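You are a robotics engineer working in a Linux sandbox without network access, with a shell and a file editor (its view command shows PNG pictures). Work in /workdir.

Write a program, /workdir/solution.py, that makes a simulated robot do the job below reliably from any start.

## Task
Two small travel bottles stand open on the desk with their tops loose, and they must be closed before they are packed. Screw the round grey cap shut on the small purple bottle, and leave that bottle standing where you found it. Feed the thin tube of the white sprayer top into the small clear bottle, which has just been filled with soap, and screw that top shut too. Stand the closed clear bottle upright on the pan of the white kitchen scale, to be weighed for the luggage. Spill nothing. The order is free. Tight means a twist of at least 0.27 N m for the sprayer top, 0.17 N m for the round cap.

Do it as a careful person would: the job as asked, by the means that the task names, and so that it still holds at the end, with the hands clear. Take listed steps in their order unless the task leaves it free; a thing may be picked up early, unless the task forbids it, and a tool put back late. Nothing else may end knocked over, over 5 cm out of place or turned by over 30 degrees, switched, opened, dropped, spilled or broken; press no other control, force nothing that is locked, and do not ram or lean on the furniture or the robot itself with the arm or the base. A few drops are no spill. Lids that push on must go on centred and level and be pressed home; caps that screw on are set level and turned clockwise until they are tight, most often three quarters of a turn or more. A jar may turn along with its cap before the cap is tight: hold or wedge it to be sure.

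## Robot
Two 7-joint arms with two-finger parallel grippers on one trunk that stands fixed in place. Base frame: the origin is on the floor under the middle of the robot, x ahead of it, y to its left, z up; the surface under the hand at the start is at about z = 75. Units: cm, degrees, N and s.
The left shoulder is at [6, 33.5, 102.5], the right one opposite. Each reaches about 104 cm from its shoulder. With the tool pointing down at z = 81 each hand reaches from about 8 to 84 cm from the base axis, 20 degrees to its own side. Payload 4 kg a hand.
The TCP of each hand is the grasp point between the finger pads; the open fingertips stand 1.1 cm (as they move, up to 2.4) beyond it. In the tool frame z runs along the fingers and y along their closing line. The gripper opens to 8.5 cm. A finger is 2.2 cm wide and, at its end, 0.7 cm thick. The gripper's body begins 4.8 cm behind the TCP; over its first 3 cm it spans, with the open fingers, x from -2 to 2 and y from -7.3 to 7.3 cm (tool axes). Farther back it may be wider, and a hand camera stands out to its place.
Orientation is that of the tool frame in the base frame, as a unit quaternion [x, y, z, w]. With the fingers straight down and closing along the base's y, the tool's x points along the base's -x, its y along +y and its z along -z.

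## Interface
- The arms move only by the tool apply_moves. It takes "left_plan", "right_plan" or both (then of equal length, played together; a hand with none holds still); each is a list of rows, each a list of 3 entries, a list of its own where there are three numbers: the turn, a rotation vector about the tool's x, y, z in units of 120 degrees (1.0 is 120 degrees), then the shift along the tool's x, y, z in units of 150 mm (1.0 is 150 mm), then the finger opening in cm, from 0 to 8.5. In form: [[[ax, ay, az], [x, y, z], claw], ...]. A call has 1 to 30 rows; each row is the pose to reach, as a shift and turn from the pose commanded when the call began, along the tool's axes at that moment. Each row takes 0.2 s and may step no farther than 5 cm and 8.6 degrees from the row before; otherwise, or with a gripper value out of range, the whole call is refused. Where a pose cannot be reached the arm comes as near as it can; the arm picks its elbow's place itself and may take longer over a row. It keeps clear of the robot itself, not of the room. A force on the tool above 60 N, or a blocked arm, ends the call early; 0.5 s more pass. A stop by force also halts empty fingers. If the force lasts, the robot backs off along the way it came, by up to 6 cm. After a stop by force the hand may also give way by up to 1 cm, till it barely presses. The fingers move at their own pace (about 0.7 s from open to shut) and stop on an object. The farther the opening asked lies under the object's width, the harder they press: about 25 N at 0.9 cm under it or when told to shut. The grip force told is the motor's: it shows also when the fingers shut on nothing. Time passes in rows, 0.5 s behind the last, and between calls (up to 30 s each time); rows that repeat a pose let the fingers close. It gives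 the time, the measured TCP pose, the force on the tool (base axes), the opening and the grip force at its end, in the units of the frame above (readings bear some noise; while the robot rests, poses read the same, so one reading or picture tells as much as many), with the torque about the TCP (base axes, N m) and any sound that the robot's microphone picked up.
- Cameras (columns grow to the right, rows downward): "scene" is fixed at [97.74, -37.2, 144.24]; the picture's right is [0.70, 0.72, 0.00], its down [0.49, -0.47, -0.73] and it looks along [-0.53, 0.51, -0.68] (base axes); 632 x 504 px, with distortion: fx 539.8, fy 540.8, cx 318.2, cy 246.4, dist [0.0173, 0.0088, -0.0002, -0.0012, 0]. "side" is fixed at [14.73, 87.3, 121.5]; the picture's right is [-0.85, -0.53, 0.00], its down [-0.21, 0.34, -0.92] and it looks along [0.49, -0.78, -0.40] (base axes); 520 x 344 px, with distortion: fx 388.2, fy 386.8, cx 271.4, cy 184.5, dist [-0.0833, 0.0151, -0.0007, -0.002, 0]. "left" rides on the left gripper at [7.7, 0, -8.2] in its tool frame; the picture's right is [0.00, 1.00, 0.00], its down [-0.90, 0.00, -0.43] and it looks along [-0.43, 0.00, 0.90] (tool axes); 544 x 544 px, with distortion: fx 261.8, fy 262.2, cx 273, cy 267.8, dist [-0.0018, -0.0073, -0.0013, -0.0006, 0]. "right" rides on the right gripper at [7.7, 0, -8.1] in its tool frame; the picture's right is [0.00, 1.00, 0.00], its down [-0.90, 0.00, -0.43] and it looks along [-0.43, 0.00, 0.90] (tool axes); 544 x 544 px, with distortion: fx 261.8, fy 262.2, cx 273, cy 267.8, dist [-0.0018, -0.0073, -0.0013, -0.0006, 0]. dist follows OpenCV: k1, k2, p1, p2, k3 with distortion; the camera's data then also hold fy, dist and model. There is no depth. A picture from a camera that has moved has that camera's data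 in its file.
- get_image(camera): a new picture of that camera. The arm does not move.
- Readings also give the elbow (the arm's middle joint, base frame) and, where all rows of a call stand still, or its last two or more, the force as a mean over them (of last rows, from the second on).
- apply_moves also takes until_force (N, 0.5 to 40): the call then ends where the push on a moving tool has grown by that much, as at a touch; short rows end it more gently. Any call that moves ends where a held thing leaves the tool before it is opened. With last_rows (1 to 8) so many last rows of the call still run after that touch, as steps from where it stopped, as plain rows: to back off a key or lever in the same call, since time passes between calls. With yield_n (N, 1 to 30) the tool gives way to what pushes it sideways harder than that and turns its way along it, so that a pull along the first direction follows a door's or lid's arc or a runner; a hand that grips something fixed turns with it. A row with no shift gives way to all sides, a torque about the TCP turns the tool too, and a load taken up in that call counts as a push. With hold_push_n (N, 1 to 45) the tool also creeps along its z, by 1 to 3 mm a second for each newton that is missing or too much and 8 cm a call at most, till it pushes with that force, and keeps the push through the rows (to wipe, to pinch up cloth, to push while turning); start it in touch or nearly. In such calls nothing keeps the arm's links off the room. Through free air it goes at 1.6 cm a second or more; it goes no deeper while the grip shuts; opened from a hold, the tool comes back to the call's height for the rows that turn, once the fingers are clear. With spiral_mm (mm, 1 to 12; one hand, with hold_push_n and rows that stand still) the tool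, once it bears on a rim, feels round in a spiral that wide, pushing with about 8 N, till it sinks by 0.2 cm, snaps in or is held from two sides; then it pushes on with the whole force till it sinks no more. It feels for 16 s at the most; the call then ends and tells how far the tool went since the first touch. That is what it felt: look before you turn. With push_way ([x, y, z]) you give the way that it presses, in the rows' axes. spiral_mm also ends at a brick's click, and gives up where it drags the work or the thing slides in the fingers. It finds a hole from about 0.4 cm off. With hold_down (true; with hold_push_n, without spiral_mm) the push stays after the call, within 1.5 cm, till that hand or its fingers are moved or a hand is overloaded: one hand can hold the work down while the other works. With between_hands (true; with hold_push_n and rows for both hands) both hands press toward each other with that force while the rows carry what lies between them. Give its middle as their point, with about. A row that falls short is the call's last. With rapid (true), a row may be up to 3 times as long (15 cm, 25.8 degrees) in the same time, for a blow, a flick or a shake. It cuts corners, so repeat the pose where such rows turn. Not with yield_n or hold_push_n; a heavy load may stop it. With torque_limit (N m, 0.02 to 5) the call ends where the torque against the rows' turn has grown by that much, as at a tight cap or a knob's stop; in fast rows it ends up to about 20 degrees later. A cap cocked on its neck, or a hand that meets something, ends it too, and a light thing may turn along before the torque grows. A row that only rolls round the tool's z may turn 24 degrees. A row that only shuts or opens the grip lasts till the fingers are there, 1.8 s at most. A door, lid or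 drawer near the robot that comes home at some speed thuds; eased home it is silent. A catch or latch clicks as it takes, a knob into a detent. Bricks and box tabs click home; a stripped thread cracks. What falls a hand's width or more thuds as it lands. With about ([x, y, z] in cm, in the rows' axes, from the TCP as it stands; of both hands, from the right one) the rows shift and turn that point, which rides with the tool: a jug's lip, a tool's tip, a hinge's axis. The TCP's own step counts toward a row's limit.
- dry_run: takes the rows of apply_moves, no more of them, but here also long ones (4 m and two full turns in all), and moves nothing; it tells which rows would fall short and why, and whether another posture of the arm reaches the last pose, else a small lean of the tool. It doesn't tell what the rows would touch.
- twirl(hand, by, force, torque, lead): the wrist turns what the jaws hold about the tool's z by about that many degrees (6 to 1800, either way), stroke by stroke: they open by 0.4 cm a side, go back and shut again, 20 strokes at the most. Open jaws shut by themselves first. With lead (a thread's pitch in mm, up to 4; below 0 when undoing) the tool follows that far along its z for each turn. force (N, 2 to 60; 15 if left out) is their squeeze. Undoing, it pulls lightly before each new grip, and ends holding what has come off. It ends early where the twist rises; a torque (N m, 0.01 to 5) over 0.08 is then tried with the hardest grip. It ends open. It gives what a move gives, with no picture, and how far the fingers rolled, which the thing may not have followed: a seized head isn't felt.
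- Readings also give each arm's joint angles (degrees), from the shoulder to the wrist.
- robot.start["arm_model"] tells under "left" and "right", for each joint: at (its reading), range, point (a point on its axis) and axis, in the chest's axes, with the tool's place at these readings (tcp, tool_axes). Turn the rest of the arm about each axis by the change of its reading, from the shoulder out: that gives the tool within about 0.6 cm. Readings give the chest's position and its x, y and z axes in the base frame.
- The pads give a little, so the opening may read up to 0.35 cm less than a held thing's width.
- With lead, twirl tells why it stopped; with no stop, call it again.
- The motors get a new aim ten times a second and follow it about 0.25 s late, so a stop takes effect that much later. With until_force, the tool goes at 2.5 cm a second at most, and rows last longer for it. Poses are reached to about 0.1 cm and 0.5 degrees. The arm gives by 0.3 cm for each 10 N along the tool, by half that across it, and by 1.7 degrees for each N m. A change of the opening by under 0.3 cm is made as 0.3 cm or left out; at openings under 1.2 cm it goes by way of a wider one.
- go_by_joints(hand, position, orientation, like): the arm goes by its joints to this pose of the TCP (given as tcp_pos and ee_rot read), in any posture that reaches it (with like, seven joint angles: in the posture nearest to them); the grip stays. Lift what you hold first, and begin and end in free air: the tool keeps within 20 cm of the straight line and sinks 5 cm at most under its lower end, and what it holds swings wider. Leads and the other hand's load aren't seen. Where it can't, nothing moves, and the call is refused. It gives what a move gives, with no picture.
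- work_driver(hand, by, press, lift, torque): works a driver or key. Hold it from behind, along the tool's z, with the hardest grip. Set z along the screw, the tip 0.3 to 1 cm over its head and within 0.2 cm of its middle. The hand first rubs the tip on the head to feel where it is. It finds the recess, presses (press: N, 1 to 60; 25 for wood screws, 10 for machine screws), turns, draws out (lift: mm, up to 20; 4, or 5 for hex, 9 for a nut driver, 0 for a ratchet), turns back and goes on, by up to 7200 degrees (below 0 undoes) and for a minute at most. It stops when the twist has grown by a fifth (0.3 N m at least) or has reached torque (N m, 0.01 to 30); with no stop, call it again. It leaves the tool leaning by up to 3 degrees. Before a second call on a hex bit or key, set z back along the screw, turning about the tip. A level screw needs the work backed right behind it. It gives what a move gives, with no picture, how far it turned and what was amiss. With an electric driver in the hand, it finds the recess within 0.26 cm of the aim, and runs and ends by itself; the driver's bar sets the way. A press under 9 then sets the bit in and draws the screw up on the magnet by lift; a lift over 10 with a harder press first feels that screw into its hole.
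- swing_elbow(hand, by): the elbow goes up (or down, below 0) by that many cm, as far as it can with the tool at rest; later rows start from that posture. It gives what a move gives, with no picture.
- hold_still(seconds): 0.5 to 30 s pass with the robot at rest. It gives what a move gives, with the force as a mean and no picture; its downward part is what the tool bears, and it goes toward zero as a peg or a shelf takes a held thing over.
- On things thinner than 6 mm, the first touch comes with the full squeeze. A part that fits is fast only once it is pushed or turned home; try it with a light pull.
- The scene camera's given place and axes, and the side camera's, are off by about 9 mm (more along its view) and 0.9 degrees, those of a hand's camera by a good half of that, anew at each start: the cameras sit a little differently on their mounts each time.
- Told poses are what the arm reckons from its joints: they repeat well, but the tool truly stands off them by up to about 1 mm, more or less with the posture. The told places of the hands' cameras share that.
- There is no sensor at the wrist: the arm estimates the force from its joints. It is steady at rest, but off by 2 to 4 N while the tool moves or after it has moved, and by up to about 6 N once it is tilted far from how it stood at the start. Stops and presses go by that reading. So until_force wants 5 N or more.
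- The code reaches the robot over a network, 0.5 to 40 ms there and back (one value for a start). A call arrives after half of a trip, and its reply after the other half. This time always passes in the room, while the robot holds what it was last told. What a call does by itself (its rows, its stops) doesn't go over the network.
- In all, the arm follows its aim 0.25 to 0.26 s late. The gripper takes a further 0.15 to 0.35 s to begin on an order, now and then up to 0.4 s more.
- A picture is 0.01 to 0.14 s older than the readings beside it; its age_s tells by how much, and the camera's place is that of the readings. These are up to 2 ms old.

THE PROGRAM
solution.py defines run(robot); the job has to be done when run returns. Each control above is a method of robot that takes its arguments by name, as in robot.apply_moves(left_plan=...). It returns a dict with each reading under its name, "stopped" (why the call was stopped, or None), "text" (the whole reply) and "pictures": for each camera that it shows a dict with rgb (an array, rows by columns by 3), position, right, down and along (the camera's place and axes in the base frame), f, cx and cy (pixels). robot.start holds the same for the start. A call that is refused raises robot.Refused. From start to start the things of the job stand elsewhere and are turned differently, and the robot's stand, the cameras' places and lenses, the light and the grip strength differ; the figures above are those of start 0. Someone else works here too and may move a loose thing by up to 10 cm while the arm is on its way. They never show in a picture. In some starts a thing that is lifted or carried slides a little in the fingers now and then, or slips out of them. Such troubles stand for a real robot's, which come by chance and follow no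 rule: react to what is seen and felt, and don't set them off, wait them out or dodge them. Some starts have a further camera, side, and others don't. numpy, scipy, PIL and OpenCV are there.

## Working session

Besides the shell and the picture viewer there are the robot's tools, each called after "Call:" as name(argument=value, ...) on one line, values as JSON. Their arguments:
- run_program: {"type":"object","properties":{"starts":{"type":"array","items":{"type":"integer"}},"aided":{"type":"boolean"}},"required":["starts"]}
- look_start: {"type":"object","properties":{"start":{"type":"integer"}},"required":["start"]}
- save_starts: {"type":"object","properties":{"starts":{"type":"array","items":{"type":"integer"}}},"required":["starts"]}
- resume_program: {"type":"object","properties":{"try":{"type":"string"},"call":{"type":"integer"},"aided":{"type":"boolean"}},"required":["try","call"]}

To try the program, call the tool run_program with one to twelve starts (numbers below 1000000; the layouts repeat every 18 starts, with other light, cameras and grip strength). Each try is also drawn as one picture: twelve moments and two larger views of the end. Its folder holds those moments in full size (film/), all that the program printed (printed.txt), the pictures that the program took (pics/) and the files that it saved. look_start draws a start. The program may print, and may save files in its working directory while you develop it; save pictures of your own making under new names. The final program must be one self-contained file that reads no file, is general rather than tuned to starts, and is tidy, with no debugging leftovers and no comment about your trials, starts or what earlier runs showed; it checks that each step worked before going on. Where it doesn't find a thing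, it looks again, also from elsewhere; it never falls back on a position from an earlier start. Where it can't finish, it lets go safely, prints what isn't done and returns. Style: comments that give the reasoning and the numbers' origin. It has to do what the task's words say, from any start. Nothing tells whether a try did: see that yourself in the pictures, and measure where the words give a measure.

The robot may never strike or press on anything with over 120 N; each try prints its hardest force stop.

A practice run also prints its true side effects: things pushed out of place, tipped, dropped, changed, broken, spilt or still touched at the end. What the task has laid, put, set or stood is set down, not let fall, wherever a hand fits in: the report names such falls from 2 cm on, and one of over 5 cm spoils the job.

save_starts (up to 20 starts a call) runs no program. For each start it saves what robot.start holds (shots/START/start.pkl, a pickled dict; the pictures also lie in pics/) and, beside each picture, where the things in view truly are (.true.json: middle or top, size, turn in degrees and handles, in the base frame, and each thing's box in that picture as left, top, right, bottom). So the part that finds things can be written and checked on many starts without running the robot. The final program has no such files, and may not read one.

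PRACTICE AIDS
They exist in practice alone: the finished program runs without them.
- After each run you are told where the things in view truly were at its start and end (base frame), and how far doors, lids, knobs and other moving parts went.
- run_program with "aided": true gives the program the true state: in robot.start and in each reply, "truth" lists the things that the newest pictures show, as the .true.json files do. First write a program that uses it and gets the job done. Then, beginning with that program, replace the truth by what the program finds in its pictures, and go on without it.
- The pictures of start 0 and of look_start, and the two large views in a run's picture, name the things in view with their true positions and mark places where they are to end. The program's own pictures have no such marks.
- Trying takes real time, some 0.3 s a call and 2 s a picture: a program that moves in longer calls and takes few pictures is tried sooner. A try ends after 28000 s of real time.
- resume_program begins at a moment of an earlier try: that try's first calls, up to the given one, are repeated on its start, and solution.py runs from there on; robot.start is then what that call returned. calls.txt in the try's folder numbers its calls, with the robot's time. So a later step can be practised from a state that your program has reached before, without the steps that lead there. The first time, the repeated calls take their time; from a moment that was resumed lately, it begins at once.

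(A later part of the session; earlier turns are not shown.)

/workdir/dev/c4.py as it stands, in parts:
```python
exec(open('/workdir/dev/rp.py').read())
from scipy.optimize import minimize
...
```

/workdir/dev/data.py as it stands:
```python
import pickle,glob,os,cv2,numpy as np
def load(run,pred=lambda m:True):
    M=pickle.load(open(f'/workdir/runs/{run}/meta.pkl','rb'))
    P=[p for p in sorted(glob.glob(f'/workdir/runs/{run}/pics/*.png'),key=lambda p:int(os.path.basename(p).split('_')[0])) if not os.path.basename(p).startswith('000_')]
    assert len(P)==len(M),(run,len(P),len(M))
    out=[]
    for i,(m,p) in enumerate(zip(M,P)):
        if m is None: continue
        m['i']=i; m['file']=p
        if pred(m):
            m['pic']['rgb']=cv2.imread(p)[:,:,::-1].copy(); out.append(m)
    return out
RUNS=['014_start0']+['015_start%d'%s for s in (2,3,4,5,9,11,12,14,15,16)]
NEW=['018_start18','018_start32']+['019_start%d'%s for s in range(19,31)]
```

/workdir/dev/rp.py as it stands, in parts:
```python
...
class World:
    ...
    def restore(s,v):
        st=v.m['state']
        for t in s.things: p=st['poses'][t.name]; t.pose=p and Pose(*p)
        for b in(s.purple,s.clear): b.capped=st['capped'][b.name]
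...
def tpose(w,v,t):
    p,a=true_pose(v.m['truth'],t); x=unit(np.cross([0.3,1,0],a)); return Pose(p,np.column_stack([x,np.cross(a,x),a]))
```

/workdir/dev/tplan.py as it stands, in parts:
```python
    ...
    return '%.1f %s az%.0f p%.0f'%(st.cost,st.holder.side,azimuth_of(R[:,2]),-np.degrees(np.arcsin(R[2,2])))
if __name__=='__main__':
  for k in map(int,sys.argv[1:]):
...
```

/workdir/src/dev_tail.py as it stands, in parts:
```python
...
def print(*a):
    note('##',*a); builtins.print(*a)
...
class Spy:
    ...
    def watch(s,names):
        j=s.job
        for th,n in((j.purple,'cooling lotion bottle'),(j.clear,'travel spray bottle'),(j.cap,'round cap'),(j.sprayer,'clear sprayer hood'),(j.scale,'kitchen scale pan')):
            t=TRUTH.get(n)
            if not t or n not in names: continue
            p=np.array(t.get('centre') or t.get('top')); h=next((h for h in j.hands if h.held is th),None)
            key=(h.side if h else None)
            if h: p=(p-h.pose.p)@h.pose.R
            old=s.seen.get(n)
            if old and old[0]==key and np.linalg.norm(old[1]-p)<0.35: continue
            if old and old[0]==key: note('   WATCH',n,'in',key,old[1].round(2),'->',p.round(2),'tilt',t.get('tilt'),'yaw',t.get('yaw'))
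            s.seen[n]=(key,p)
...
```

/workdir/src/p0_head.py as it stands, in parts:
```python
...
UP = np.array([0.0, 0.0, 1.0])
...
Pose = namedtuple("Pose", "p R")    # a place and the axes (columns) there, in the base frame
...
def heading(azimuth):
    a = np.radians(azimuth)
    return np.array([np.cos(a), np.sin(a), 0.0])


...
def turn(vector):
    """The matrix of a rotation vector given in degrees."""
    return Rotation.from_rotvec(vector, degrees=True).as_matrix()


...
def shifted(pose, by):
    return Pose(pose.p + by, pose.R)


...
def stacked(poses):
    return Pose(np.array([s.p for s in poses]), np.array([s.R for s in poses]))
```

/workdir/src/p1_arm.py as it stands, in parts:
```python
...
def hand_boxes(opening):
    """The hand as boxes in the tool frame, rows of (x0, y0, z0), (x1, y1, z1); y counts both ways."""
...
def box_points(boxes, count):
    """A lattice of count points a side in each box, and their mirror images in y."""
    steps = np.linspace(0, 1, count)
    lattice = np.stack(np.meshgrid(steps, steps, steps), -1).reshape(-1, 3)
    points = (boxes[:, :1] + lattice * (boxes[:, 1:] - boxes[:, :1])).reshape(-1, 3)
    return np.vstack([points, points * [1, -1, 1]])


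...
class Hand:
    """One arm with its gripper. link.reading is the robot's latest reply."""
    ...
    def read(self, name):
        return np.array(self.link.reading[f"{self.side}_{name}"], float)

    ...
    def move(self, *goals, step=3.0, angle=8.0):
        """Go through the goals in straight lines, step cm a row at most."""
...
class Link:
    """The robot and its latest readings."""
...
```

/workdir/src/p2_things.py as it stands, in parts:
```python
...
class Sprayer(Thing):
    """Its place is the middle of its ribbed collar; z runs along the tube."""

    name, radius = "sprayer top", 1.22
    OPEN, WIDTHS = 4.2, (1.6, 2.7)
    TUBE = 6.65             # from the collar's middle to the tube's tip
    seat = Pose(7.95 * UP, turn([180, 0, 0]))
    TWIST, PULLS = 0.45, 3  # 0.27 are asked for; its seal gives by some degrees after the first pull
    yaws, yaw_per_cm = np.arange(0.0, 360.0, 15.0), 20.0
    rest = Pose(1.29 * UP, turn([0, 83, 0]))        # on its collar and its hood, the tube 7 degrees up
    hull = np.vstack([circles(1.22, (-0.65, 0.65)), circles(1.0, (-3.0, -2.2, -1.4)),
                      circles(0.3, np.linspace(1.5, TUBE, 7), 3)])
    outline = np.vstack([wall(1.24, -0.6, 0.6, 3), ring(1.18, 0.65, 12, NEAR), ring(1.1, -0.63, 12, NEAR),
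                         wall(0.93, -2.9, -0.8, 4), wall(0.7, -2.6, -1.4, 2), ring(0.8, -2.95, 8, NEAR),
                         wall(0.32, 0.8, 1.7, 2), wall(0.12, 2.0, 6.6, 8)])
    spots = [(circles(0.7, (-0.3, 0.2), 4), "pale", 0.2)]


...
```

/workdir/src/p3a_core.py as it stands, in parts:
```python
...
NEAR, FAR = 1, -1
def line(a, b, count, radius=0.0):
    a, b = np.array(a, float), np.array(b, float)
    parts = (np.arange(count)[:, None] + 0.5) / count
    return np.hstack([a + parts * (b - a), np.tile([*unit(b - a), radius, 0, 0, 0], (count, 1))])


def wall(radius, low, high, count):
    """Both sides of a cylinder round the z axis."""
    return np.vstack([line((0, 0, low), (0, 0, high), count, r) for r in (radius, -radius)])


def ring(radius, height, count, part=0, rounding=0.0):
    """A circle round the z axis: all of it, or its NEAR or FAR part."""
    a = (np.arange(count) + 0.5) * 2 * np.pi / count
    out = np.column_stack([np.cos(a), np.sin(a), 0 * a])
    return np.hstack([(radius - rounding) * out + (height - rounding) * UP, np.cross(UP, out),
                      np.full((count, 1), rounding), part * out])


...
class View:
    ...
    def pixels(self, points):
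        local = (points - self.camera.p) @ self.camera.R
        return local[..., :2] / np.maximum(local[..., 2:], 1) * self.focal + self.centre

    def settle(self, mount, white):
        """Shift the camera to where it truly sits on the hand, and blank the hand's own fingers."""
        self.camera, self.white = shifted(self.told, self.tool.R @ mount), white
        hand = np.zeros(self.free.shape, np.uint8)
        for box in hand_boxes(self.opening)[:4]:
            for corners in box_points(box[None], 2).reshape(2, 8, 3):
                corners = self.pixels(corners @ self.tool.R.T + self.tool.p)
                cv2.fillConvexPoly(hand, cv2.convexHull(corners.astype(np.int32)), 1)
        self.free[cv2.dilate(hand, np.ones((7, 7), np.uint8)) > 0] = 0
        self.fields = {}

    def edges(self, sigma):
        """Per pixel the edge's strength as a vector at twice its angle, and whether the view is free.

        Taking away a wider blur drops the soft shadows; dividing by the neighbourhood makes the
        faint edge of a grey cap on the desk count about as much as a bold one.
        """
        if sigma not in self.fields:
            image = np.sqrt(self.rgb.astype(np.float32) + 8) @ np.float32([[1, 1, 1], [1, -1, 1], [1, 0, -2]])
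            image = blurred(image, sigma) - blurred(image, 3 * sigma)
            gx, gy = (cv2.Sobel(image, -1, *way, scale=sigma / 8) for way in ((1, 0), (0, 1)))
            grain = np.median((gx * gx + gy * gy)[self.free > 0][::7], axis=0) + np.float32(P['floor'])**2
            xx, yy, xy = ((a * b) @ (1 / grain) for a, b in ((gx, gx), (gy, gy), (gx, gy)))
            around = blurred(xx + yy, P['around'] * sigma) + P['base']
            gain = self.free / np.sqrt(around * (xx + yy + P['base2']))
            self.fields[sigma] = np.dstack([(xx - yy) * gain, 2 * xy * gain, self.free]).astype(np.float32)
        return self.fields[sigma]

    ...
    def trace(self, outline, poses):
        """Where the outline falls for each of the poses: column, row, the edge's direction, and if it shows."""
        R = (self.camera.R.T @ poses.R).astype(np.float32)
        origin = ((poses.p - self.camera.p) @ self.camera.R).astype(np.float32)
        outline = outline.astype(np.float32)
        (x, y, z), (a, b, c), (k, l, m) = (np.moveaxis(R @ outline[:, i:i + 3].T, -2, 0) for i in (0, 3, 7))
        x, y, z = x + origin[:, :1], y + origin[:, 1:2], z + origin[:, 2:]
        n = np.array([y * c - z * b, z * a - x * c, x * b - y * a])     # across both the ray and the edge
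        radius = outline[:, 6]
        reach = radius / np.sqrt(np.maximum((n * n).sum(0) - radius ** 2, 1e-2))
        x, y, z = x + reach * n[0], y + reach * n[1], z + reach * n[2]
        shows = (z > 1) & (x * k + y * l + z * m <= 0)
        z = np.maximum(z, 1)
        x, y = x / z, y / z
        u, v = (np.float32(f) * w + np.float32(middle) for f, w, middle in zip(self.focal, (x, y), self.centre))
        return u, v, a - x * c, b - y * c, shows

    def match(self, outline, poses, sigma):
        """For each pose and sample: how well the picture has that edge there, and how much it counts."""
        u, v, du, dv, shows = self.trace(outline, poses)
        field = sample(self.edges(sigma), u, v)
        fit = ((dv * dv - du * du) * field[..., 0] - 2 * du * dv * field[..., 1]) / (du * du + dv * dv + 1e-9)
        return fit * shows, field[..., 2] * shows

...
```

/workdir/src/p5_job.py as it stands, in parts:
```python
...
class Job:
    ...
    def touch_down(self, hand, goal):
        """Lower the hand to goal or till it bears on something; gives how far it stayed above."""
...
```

View /tmp/a.png

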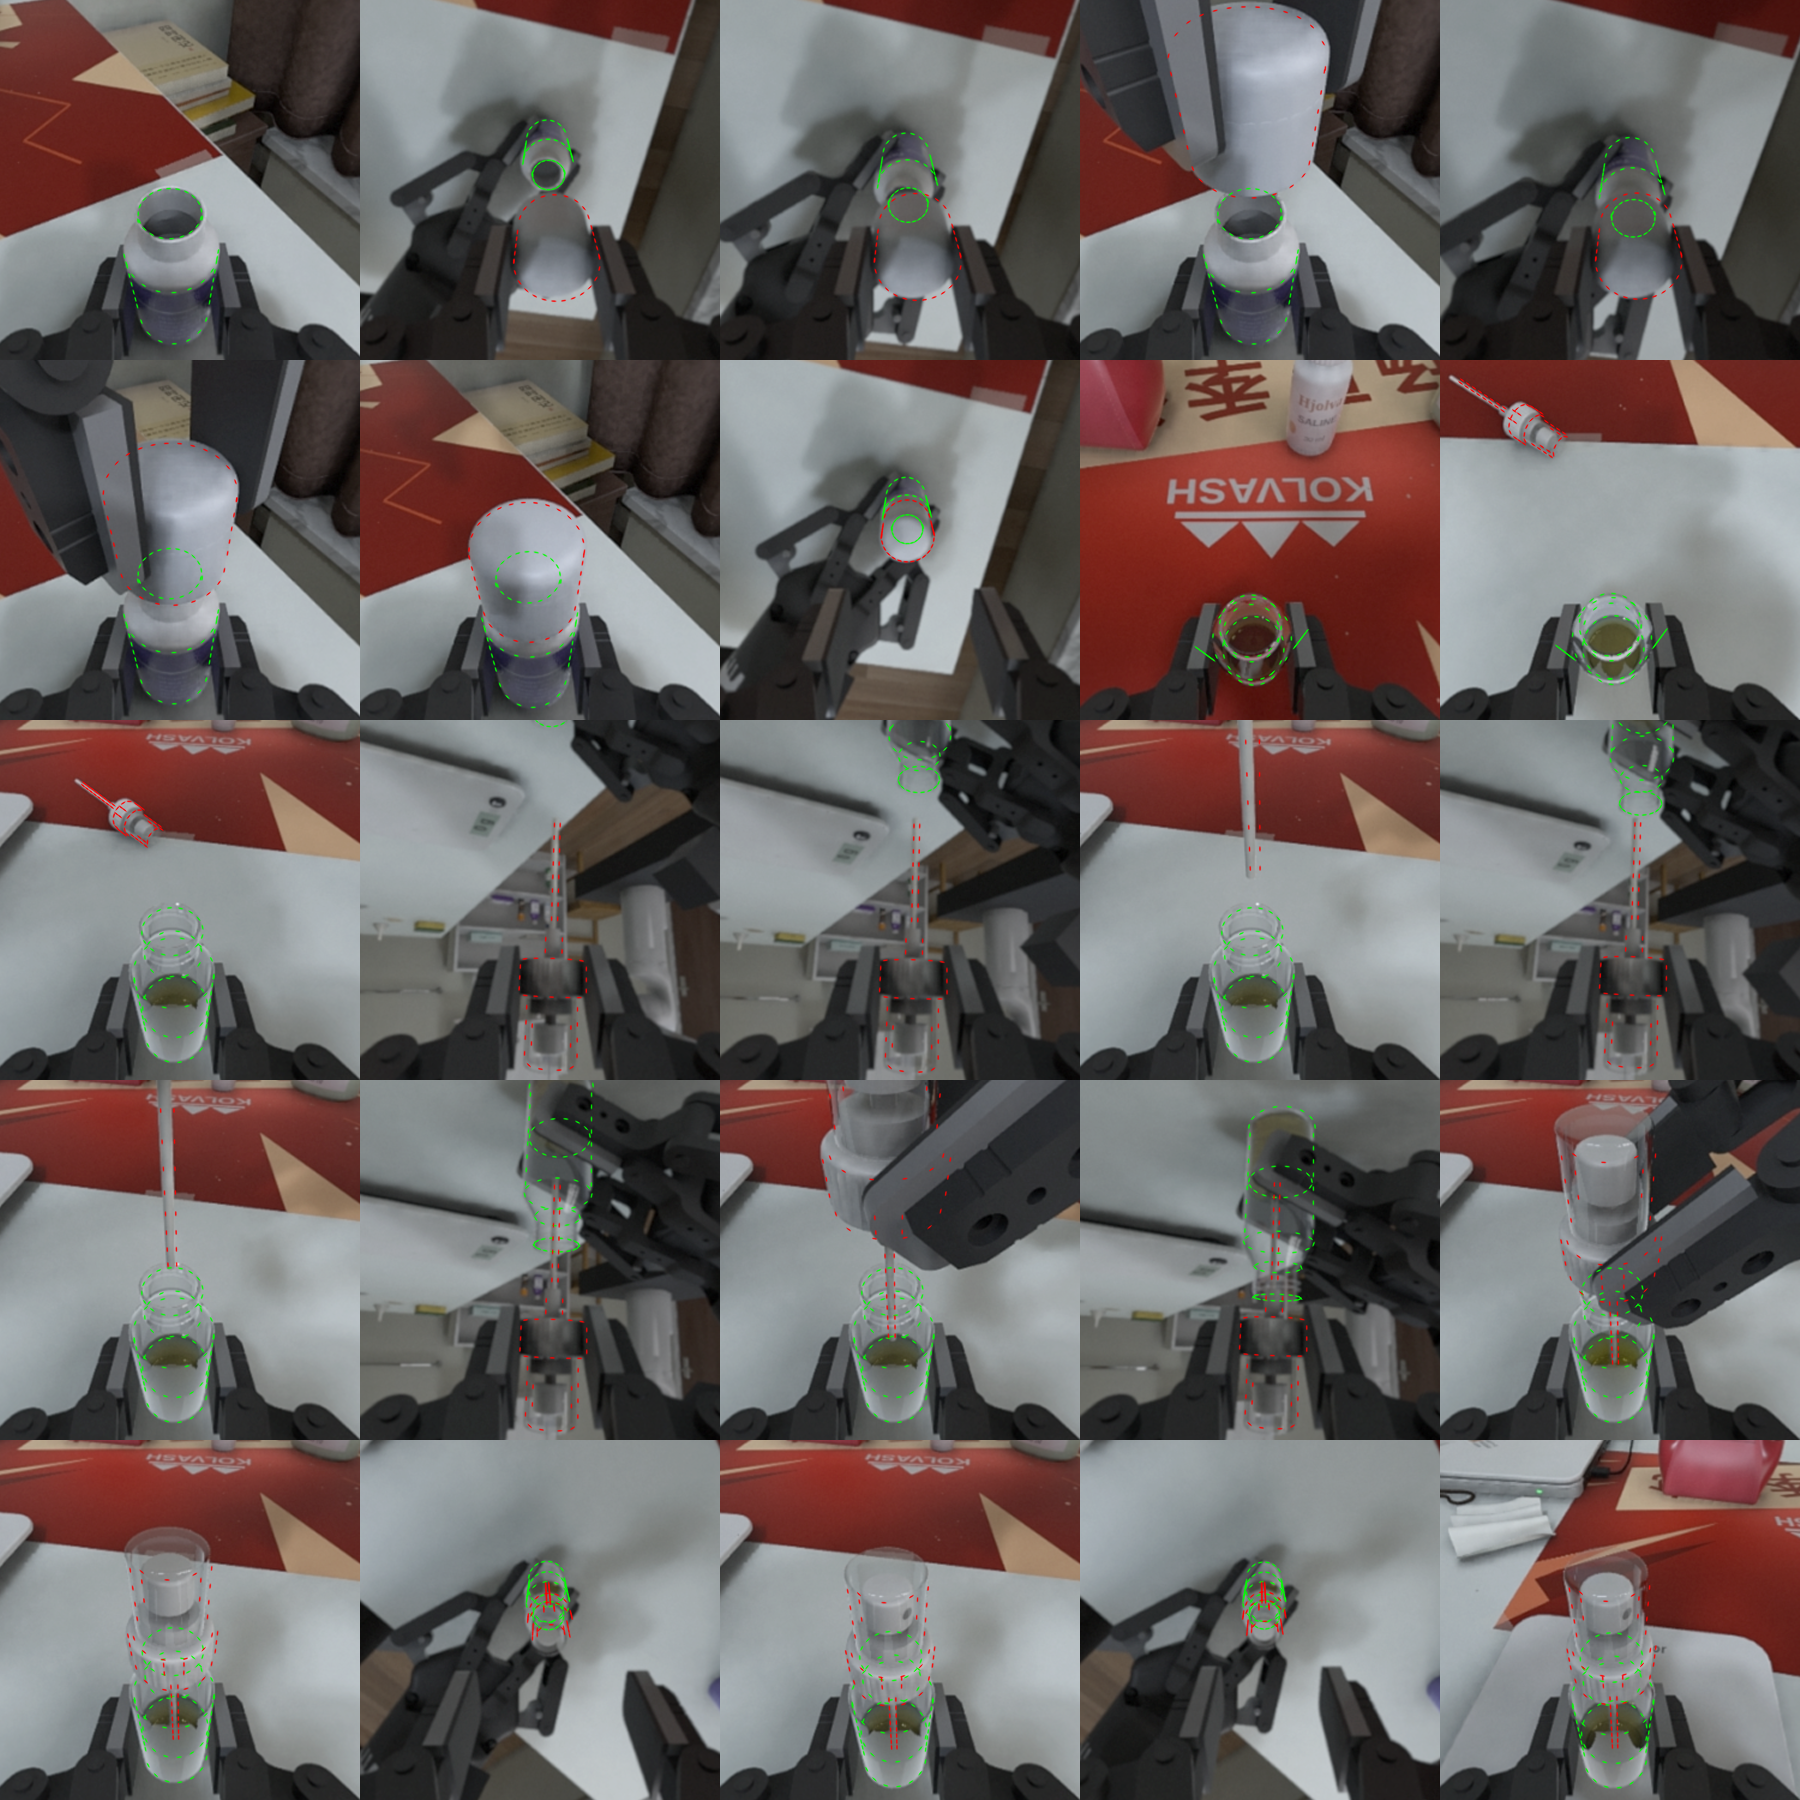

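```bash
cd /workdir && python - <<'EOF'
def rep(a,b):
    global s
    assert s.count(a)==1,(a,s.count(a)); s=s.replace(a,b)
s=open('/workdir/src/p3a_core.py').read()
rep('''        reach = radius / np.sqrt(np.maximum((n * n).sum(0) - radius ** 2, 1e-2))
        x, y, z = x + reach * n[0], y + reach * n[1], z + reach * n[2]
        shows = (z > 1) & (x * k + y * l + z * m <= 0)
''','''        aside = (n * n).sum(0) - radius ** 2        # a rod that is seen end on has no silhouette
        reach = radius / np.sqrt(np.maximum(aside, 1e-2))
        x, y, z = x + reach * n[0], y + reach * n[1], z + reach * n[2]
        shows = (z > 1) & (x * k + y * l + z * m <= 0) & (aside > 3 * radius ** 2)
''')
a=s.index('        hand = np.zeros(self.free.shape'); b=s.index('    def edges(')
s=s[:a]+'''        self.blank(self.tool, hand_boxes(self.opening)[:4])

    def blank(self, tool, boxes):
        """Leave out of account what these boxes of a hand hide."""
        hidden = np.zeros(self.free.shape, np.uint8)
        for corners in box_points(boxes, 2).reshape(-1, 8, 3):
            corners = self.pixels(corners @ tool.R.T + tool.p)
            cv2.fillConvexPoly(hidden, cv2.convexHull(corners.astype(np.int32)), 1)
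        self.free[cv2.dilate(hidden, np.ones((5, 5), np.uint8)) > 0] = 0
        self.fields = {}

'''+s[b:]
open('/workdir/src/p3a_core.py','w').write(s)
EOF
cat > dev/h1.py <<'EOF'
exec(open('/workdir/dev/rp.py').read())
CAL={}
for i in(0,1): CAL.update(pickle.load(open(f'/tmp/c4_{i}.pkl','rb')))
def mounted(v,x): v.camera=Pose(v.told.p+v.tool.R@x[:3],v.told.R@turn(x[3:]))
def heat(items,rs,zs):
    H=np.zeros((3,len(zs),len(rs))); C=H.copy()
    outs=[np.vstack([ring(r,z,16,p) for z in zs for r in rs]) for p in(NEAR,FAR)]+[np.vstack([wall(r,z-.01,z+.01,1) for z in zs for r in rs])]
    for v,P_ in items:
        for k,o in enumerate(outs):
            F=[v.match(o[i:i+20000],stacked([P_]),1.0) for i in range(0,len(o),20000)]
            f=np.concatenate([x[0][0] for x in F]); c=np.concatenate([x[1][0] for x in F])
            H[k]+=f.reshape(len(zs),len(rs),-1).sum(2); C[k]+=c.reshape(len(zs),len(rs),-1).sum(2)
    return H/(C+.1*C.max((1,2),keepdims=True))
def show(H,rs,zs,title):
    ims=[]
    for h in H:
        im=cv2.applyColorMap((np.clip(h/0.9,0,1)*255).astype(np.uint8)[::-1],cv2.COLORMAP_INFERNO); im=cv2.resize(im,None,fx=5,fy=5,interpolation=cv2.INTER_NEAREST)
        for z in np.arange(np.ceil(zs[0]),zs[-1],1): y=int((zs[-1]-z)/.05*5+2); cv2.line(im,(0,y),(8,y),(255,255,255)); cv2.putText(im,'%d'%z,(10,y+4),0,.4,(255,255,255))
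        for r in(.5,1,1.5): x=int((r-rs[0])/.05*5+2); cv2.line(im,(x,0),(x,10),(255,255,255))
        ims.append(np.pad(im,((0,0),(0,4),(0,0)),constant_values=255))
    im=np.hstack(ims); cv2.putText(im,title,(30,25),0,.5,(0,255,0)); return im
def peaks(H,rs,zs,n=7):
    for name,h in zip(('near','far'),H):
        m=cv2.dilate(h,np.ones((5,5))); I=np.argwhere((h==m)&(h>.2)); I=sorted(I,key=lambda i:-h[tuple(i)])[:n]
        print('  ',name,'; '.join('r%.2f z%.2f %.2f'%(rs[j],zs[i],h[i,j]) for i,j in I))
if __name__=='__main__':
  S={k:[] for k in('seated','held','clear','purple','cap')}
  for run in NEW:
    w=World(run,lambda m:m['tag'].startswith(('sight','check','carry ','grasp')))
    for v in w.views:
        w.restore(v); mounted(v,CAL[run,v.m['cam']]); held=v.m['state']['held'][v.m['cam']]; anyheld=[h[0] for h in v.m['state']['held'].values() if h]
        up=lambda t:Pose(tpose(w,v,t).p,np.eye(3))
        if w.clear.capped:
            if np.linalg.norm(up(w.clear).p-v.camera.p)<25 and v.m['truth']['clear sprayer hood']['centre'][2]<87.5: S['seated'].append((v,Pose(tpose(w,v,w.sprayer).p,Sprayer.seat.R)))
        if held and held[0]=='sprayer top': S['held'].append((v,tpose(w,v,w.sprayer)))
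        if 'grasp pick' in v.tag and w.purple.capped: S['held'].append((v,tpose(w,v,w.sprayer)))
        if w.purple.capped and not w.clear.capped and 'hold' in v.tag: S['clear'].append((v,up(w.clear)))
        if not w.purple.capped and 'hold' in v.tag: S['purple'].append((v,up(w.purple)))
        if v.i<32 and ('pick' in v.tag or 'check' in v.tag or 'lower' in v.tag): S['cap'].append((v,up(w.cap)))
  rs=np.arange(0.05,1.8,.05); ims=[]
  for k,zs in(('seated',np.arange(-4,4,.05)),('held',np.arange(-4,4,.05)),('clear',np.arange(0,8,.05)),('purple',np.arange(0,8,.05)),('cap',np.arange(-2,6,.05))):
    H=heat(S[k],rs,zs); print(k,len(S[k])); peaks(H,rs,zs); ims.append(show(H,rs,zs,k))
  ims.append(ims[0]*0); cv2.imwrite('/tmp/a.png',np.vstack([np.hstack(ims[:3]),np.hstack(ims[3:])]))
EOF
time python dev/h1.py
```

```text
seated 62
   near r1.20 z-0.60 0.42; r1.10 z-0.45 0.40; r0.50 z-1.45 0.36; r0.55 z-2.50 0.31; r1.20 z0.75 0.26; r0.90 z-0.85 0.24; r0.85 z-0.70 0.24
   far r0.95 z-3.00 0.44; r0.55 z-2.60 0.42; r0.65 z-2.45 0.41; r0.25 z-3.30 0.23; r1.00 z3.95 0.23
held 99
   near r1.15 z0.65 0.45; r0.05 z-1.65 0.41; r0.45 z-0.65 0.40; r0.30 z-2.60 0.37; r0.80 z-0.65 0.37; r1.00 z-0.65 0.37; r1.15 z-0.65 0.37
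   far r0.05 z-1.65 0.38; r0.90 z0.75 0.35; r0.60 z-0.75 0.33; r0.05 z-1.30 0.33; r0.05 z-0.70 0.32; r0.25 z-0.75 0.31; r0.05 z0.75 0.30
clear 112
   near r1.45 z0.30 0.74; r1.50 z0.50 0.74; r1.45 z5.60 0.55; r1.35 z2.70 0.55; r0.85 z7.45 0.48; r0.80 z7.20 0.46; r0.85 z6.90 0.45
   far r1.30 z3.00 0.58; r0.95 z7.55 0.48; r0.90 z7.70 0.47; r1.35 z5.60 0.43; r1.30 z5.90 0.42; r0.85 z7.15 0.41; r0.85 z6.50 0.41
purple 56
   near r0.90 z7.50 0.84; r1.60 z5.45 0.70; r1.65 z0.45 0.50; r1.65 z3.90 0.45; r1.65 z4.20 0.45; r1.70 z1.30 0.35; r1.05 z6.40 0.34
   far r0.95 z7.55 0.83; r1.60 z5.65 0.28; r0.50 z6.90 0.26; r1.00 z6.35 0.23; r0.85 z6.55 0.22
cap 137
   near r1.50 z-0.05 0.39; r1.00 z-2.00 0.24
   far r1.40 z2.75 0.46
real	0m18.591s
user	0m16.829s
sys	0m3.136s
```

View /tmp/a.png

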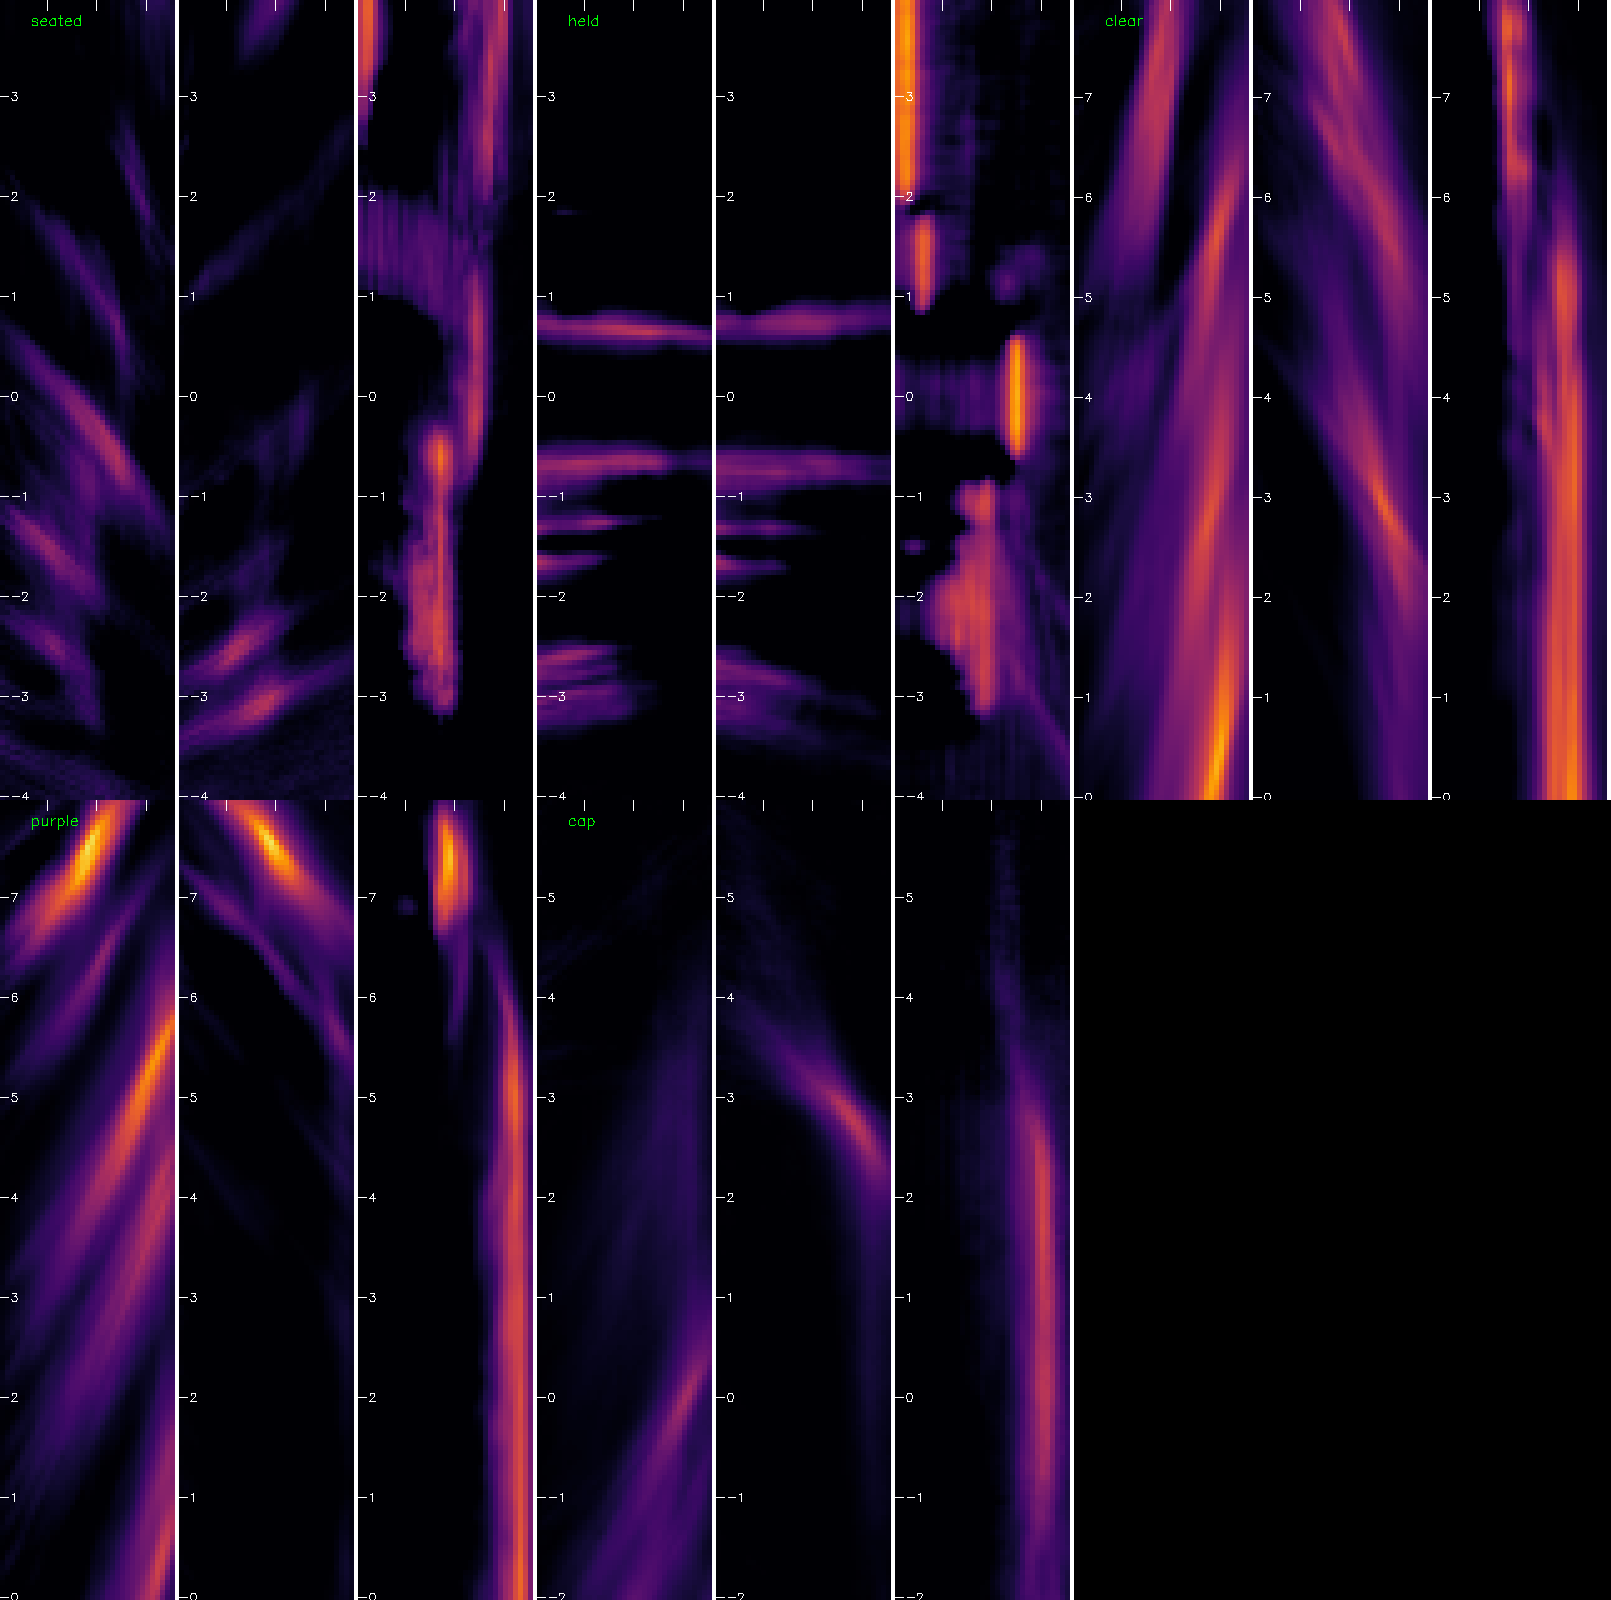

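```bash
cd /workdir && grep -n "short" -B5 runs/019_start28/log.txt | cut -c1-130; sed -n '60,66p;130,137p' runs/019_start28/calls.txt | cut -c1-120; cat > dev/x_tol.py <<'EOF'

def run(robot):
    link=Link(robot); hand=Hand(link,'right'); hand.asked=0.0
    job=Job(robot); job.link=link
    P0=hand.pose; drop=1.7 if hand.opening>2.8 else 1.3
    for off in (0.2,0.3,0.4,0.5,0.65):
        o=''
        for az in (0,90,180,270):
            d=heading(az)*off
            hand.move(shifted(P0,d))
            s=job.touch_down(hand,shifted(P0,d-drop*UP))
            o+=' | %.2f F%s'%(s,hand.read('wrist_force').round().astype(int))
            hand.move(shifted(P0,d),step=0.5)
        T={t['name']:t for t in robot.get_image(camera='left')['truth']}
        n='round cap' if hand.opening>2.8 else 'sprayer top'
        print(off,o,T[n]['centre'],T[n]['tilt'])
EOF
cd src; cat p0_head.py p1_arm.py p3a_core.py p2_things.py stub_eyes.py p4_plan.py p5_job.py ../dev/x_tol.py > ../solution.py
```

```text
41-sight round cap moved [ 0.15  0.18 -0.03] tilt 0
42-62 t88 ap r n1 p[ 57.9 -31.3  88.3] q[ 2 37  0 85  0 57  8] o3.04/31 F[0 0 1]  
43-63 t90 ap r n2 p[ 57.9 -31.4  86.7] q[ 1 38  0 87  0 55  9] o3.04/31 F[1 1 3]  
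44-sight round cap moved [-0.04  0.05  0.06] tilt 1
45-66 t92 ap r n9 p[ 57.9 -31.4  85.3] q[ 2 39  0 87  0 53  8] o3.04/31 F[-2  0  8]  
46:short 0.30975195029711244
--
101-sight sprayer top moved [ 0.01 -0.04 -0.04] tilt 0
102-133 t223 ap r n1 p[ 52.6 -13.7  87.5] q[ -3  52  -1  81 -45  80 -39] o2.49/31 F[1 2 2]  
103-134 t224 ap r n3 p[ 52.7 -13.6  85.2] q[ -3  54  -1  81 -45  78 -38] o2.49/31 F[0 1 3]  
104-sight sprayer top moved [ 0.1  -0.02 -0.02] tilt 0
105-137 t226 ap r n7 p[ 52.6 -13.6  83.8] q[ -4  56  -1  81 -45  77 -37] o2.49/31 F[-2  2  3]  
106:short -0.05694211542198957
60 87.8 s get_image
61 87.8 s get_image
62 88.5 s apply_moves
63 89.5 s apply_moves
64 89.5 s get_image
65 89.5 s get_image
66 91.8 s apply_moves
130 219.9 s apply_moves
131 219.9 s get_image
132 219.9 s get_image
133 220.9 s apply_moves
134 220.9 s get_image
135 220.9 s get_image
136 222.2 s apply_moves
137 222.2 s get_image
```

```bash
cd /workdir; ls; ls src dev; cat build.sh; wc -l src/*; cat dev/x_tol.py
```

```text
__pycache__
build.sh
dev
pics
runs
shots
solution.py
src
src_old_v1
start0
tab.py
dev:
base.py
c1.py
c2.py
c3.py
c4.py
cal.pkl
d1.py
d2.py
d3.py
d4.py
data.py
e1.py
e10.py
e11.py
e2.py
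e3.py
e4.py
e5.py
e6.py
e7.py
e8.py
e9.py
f1.py
f2.py
g1.py
g2.py
g2s.py
h1.py
kin.py
mont.py
rp.py
s1.py
s2.py
see.py
tplan.py
truecal.pkl
x_tol.py

src:
dev_tail.py
p0_head.py
p1_arm.py
p2_things.py
p3_see.py
p3a_core.py
p4_plan.py
p5_job.py
stub_eyes.py
#!/bin/bash
cd /workdir/src
case $1 in
 stub) cat p0_head.py p1_arm.py p3a_core.py p2_things.py stub_eyes.py p4_plan.py p5_job.py dev_tail.py > ../solution.py;;
 dev) cat p0_head.py p1_arm.py p3a_core.py p2_things.py p3_see.py p4_plan.py p5_job.py dev_tail.py > ../solution.py;;
 final) cat p0_head.py p1_arm.py p3a_core.py p2_things.py p3_see.py p4_plan.py p5_job.py | grep -v '^ *note(' > ../solution.py;;
esac
python -m py_compile ../solution.py
   66 src/dev_tail.py
   97 src/p0_head.py
  341 src/p1_arm.py
  140 src/p2_things.py
   83 src/p3_see.py
  197 src/p3a_core.py
  277 src/p4_plan.py
  382 src/p5_job.py
   33 src/stub_eyes.py
 1616 total

def run(robot):
    link=Link(robot); hand=Hand(link,'right'); hand.asked=0.0
    job=Job(robot); job.link=link
    P0=hand.pose; drop=1.7 if hand.opening>2.8 else 1.3
    for off in (0.2,0.3,0.4,0.5,0.65):
        o=''
        for az in (0,90,180,270):
            d=heading(az)*off
            hand.move(shifted(P0,d))
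            s=job.touch_down(hand,shifted(P0,d-drop*UP))
            o+=' | %.2f F%s'%(s,hand.read('wrist_force').round().astype(int))
            hand.move(shifted(P0,d),step=0.5)
        T={t['name']:t for t in robot.get_image(camera='left')['truth']}
        n='round cap' if hand.opening>2.8 else 'sprayer top'
        print(off,o,T[n]['centre'],T[n]['tilt'])
```

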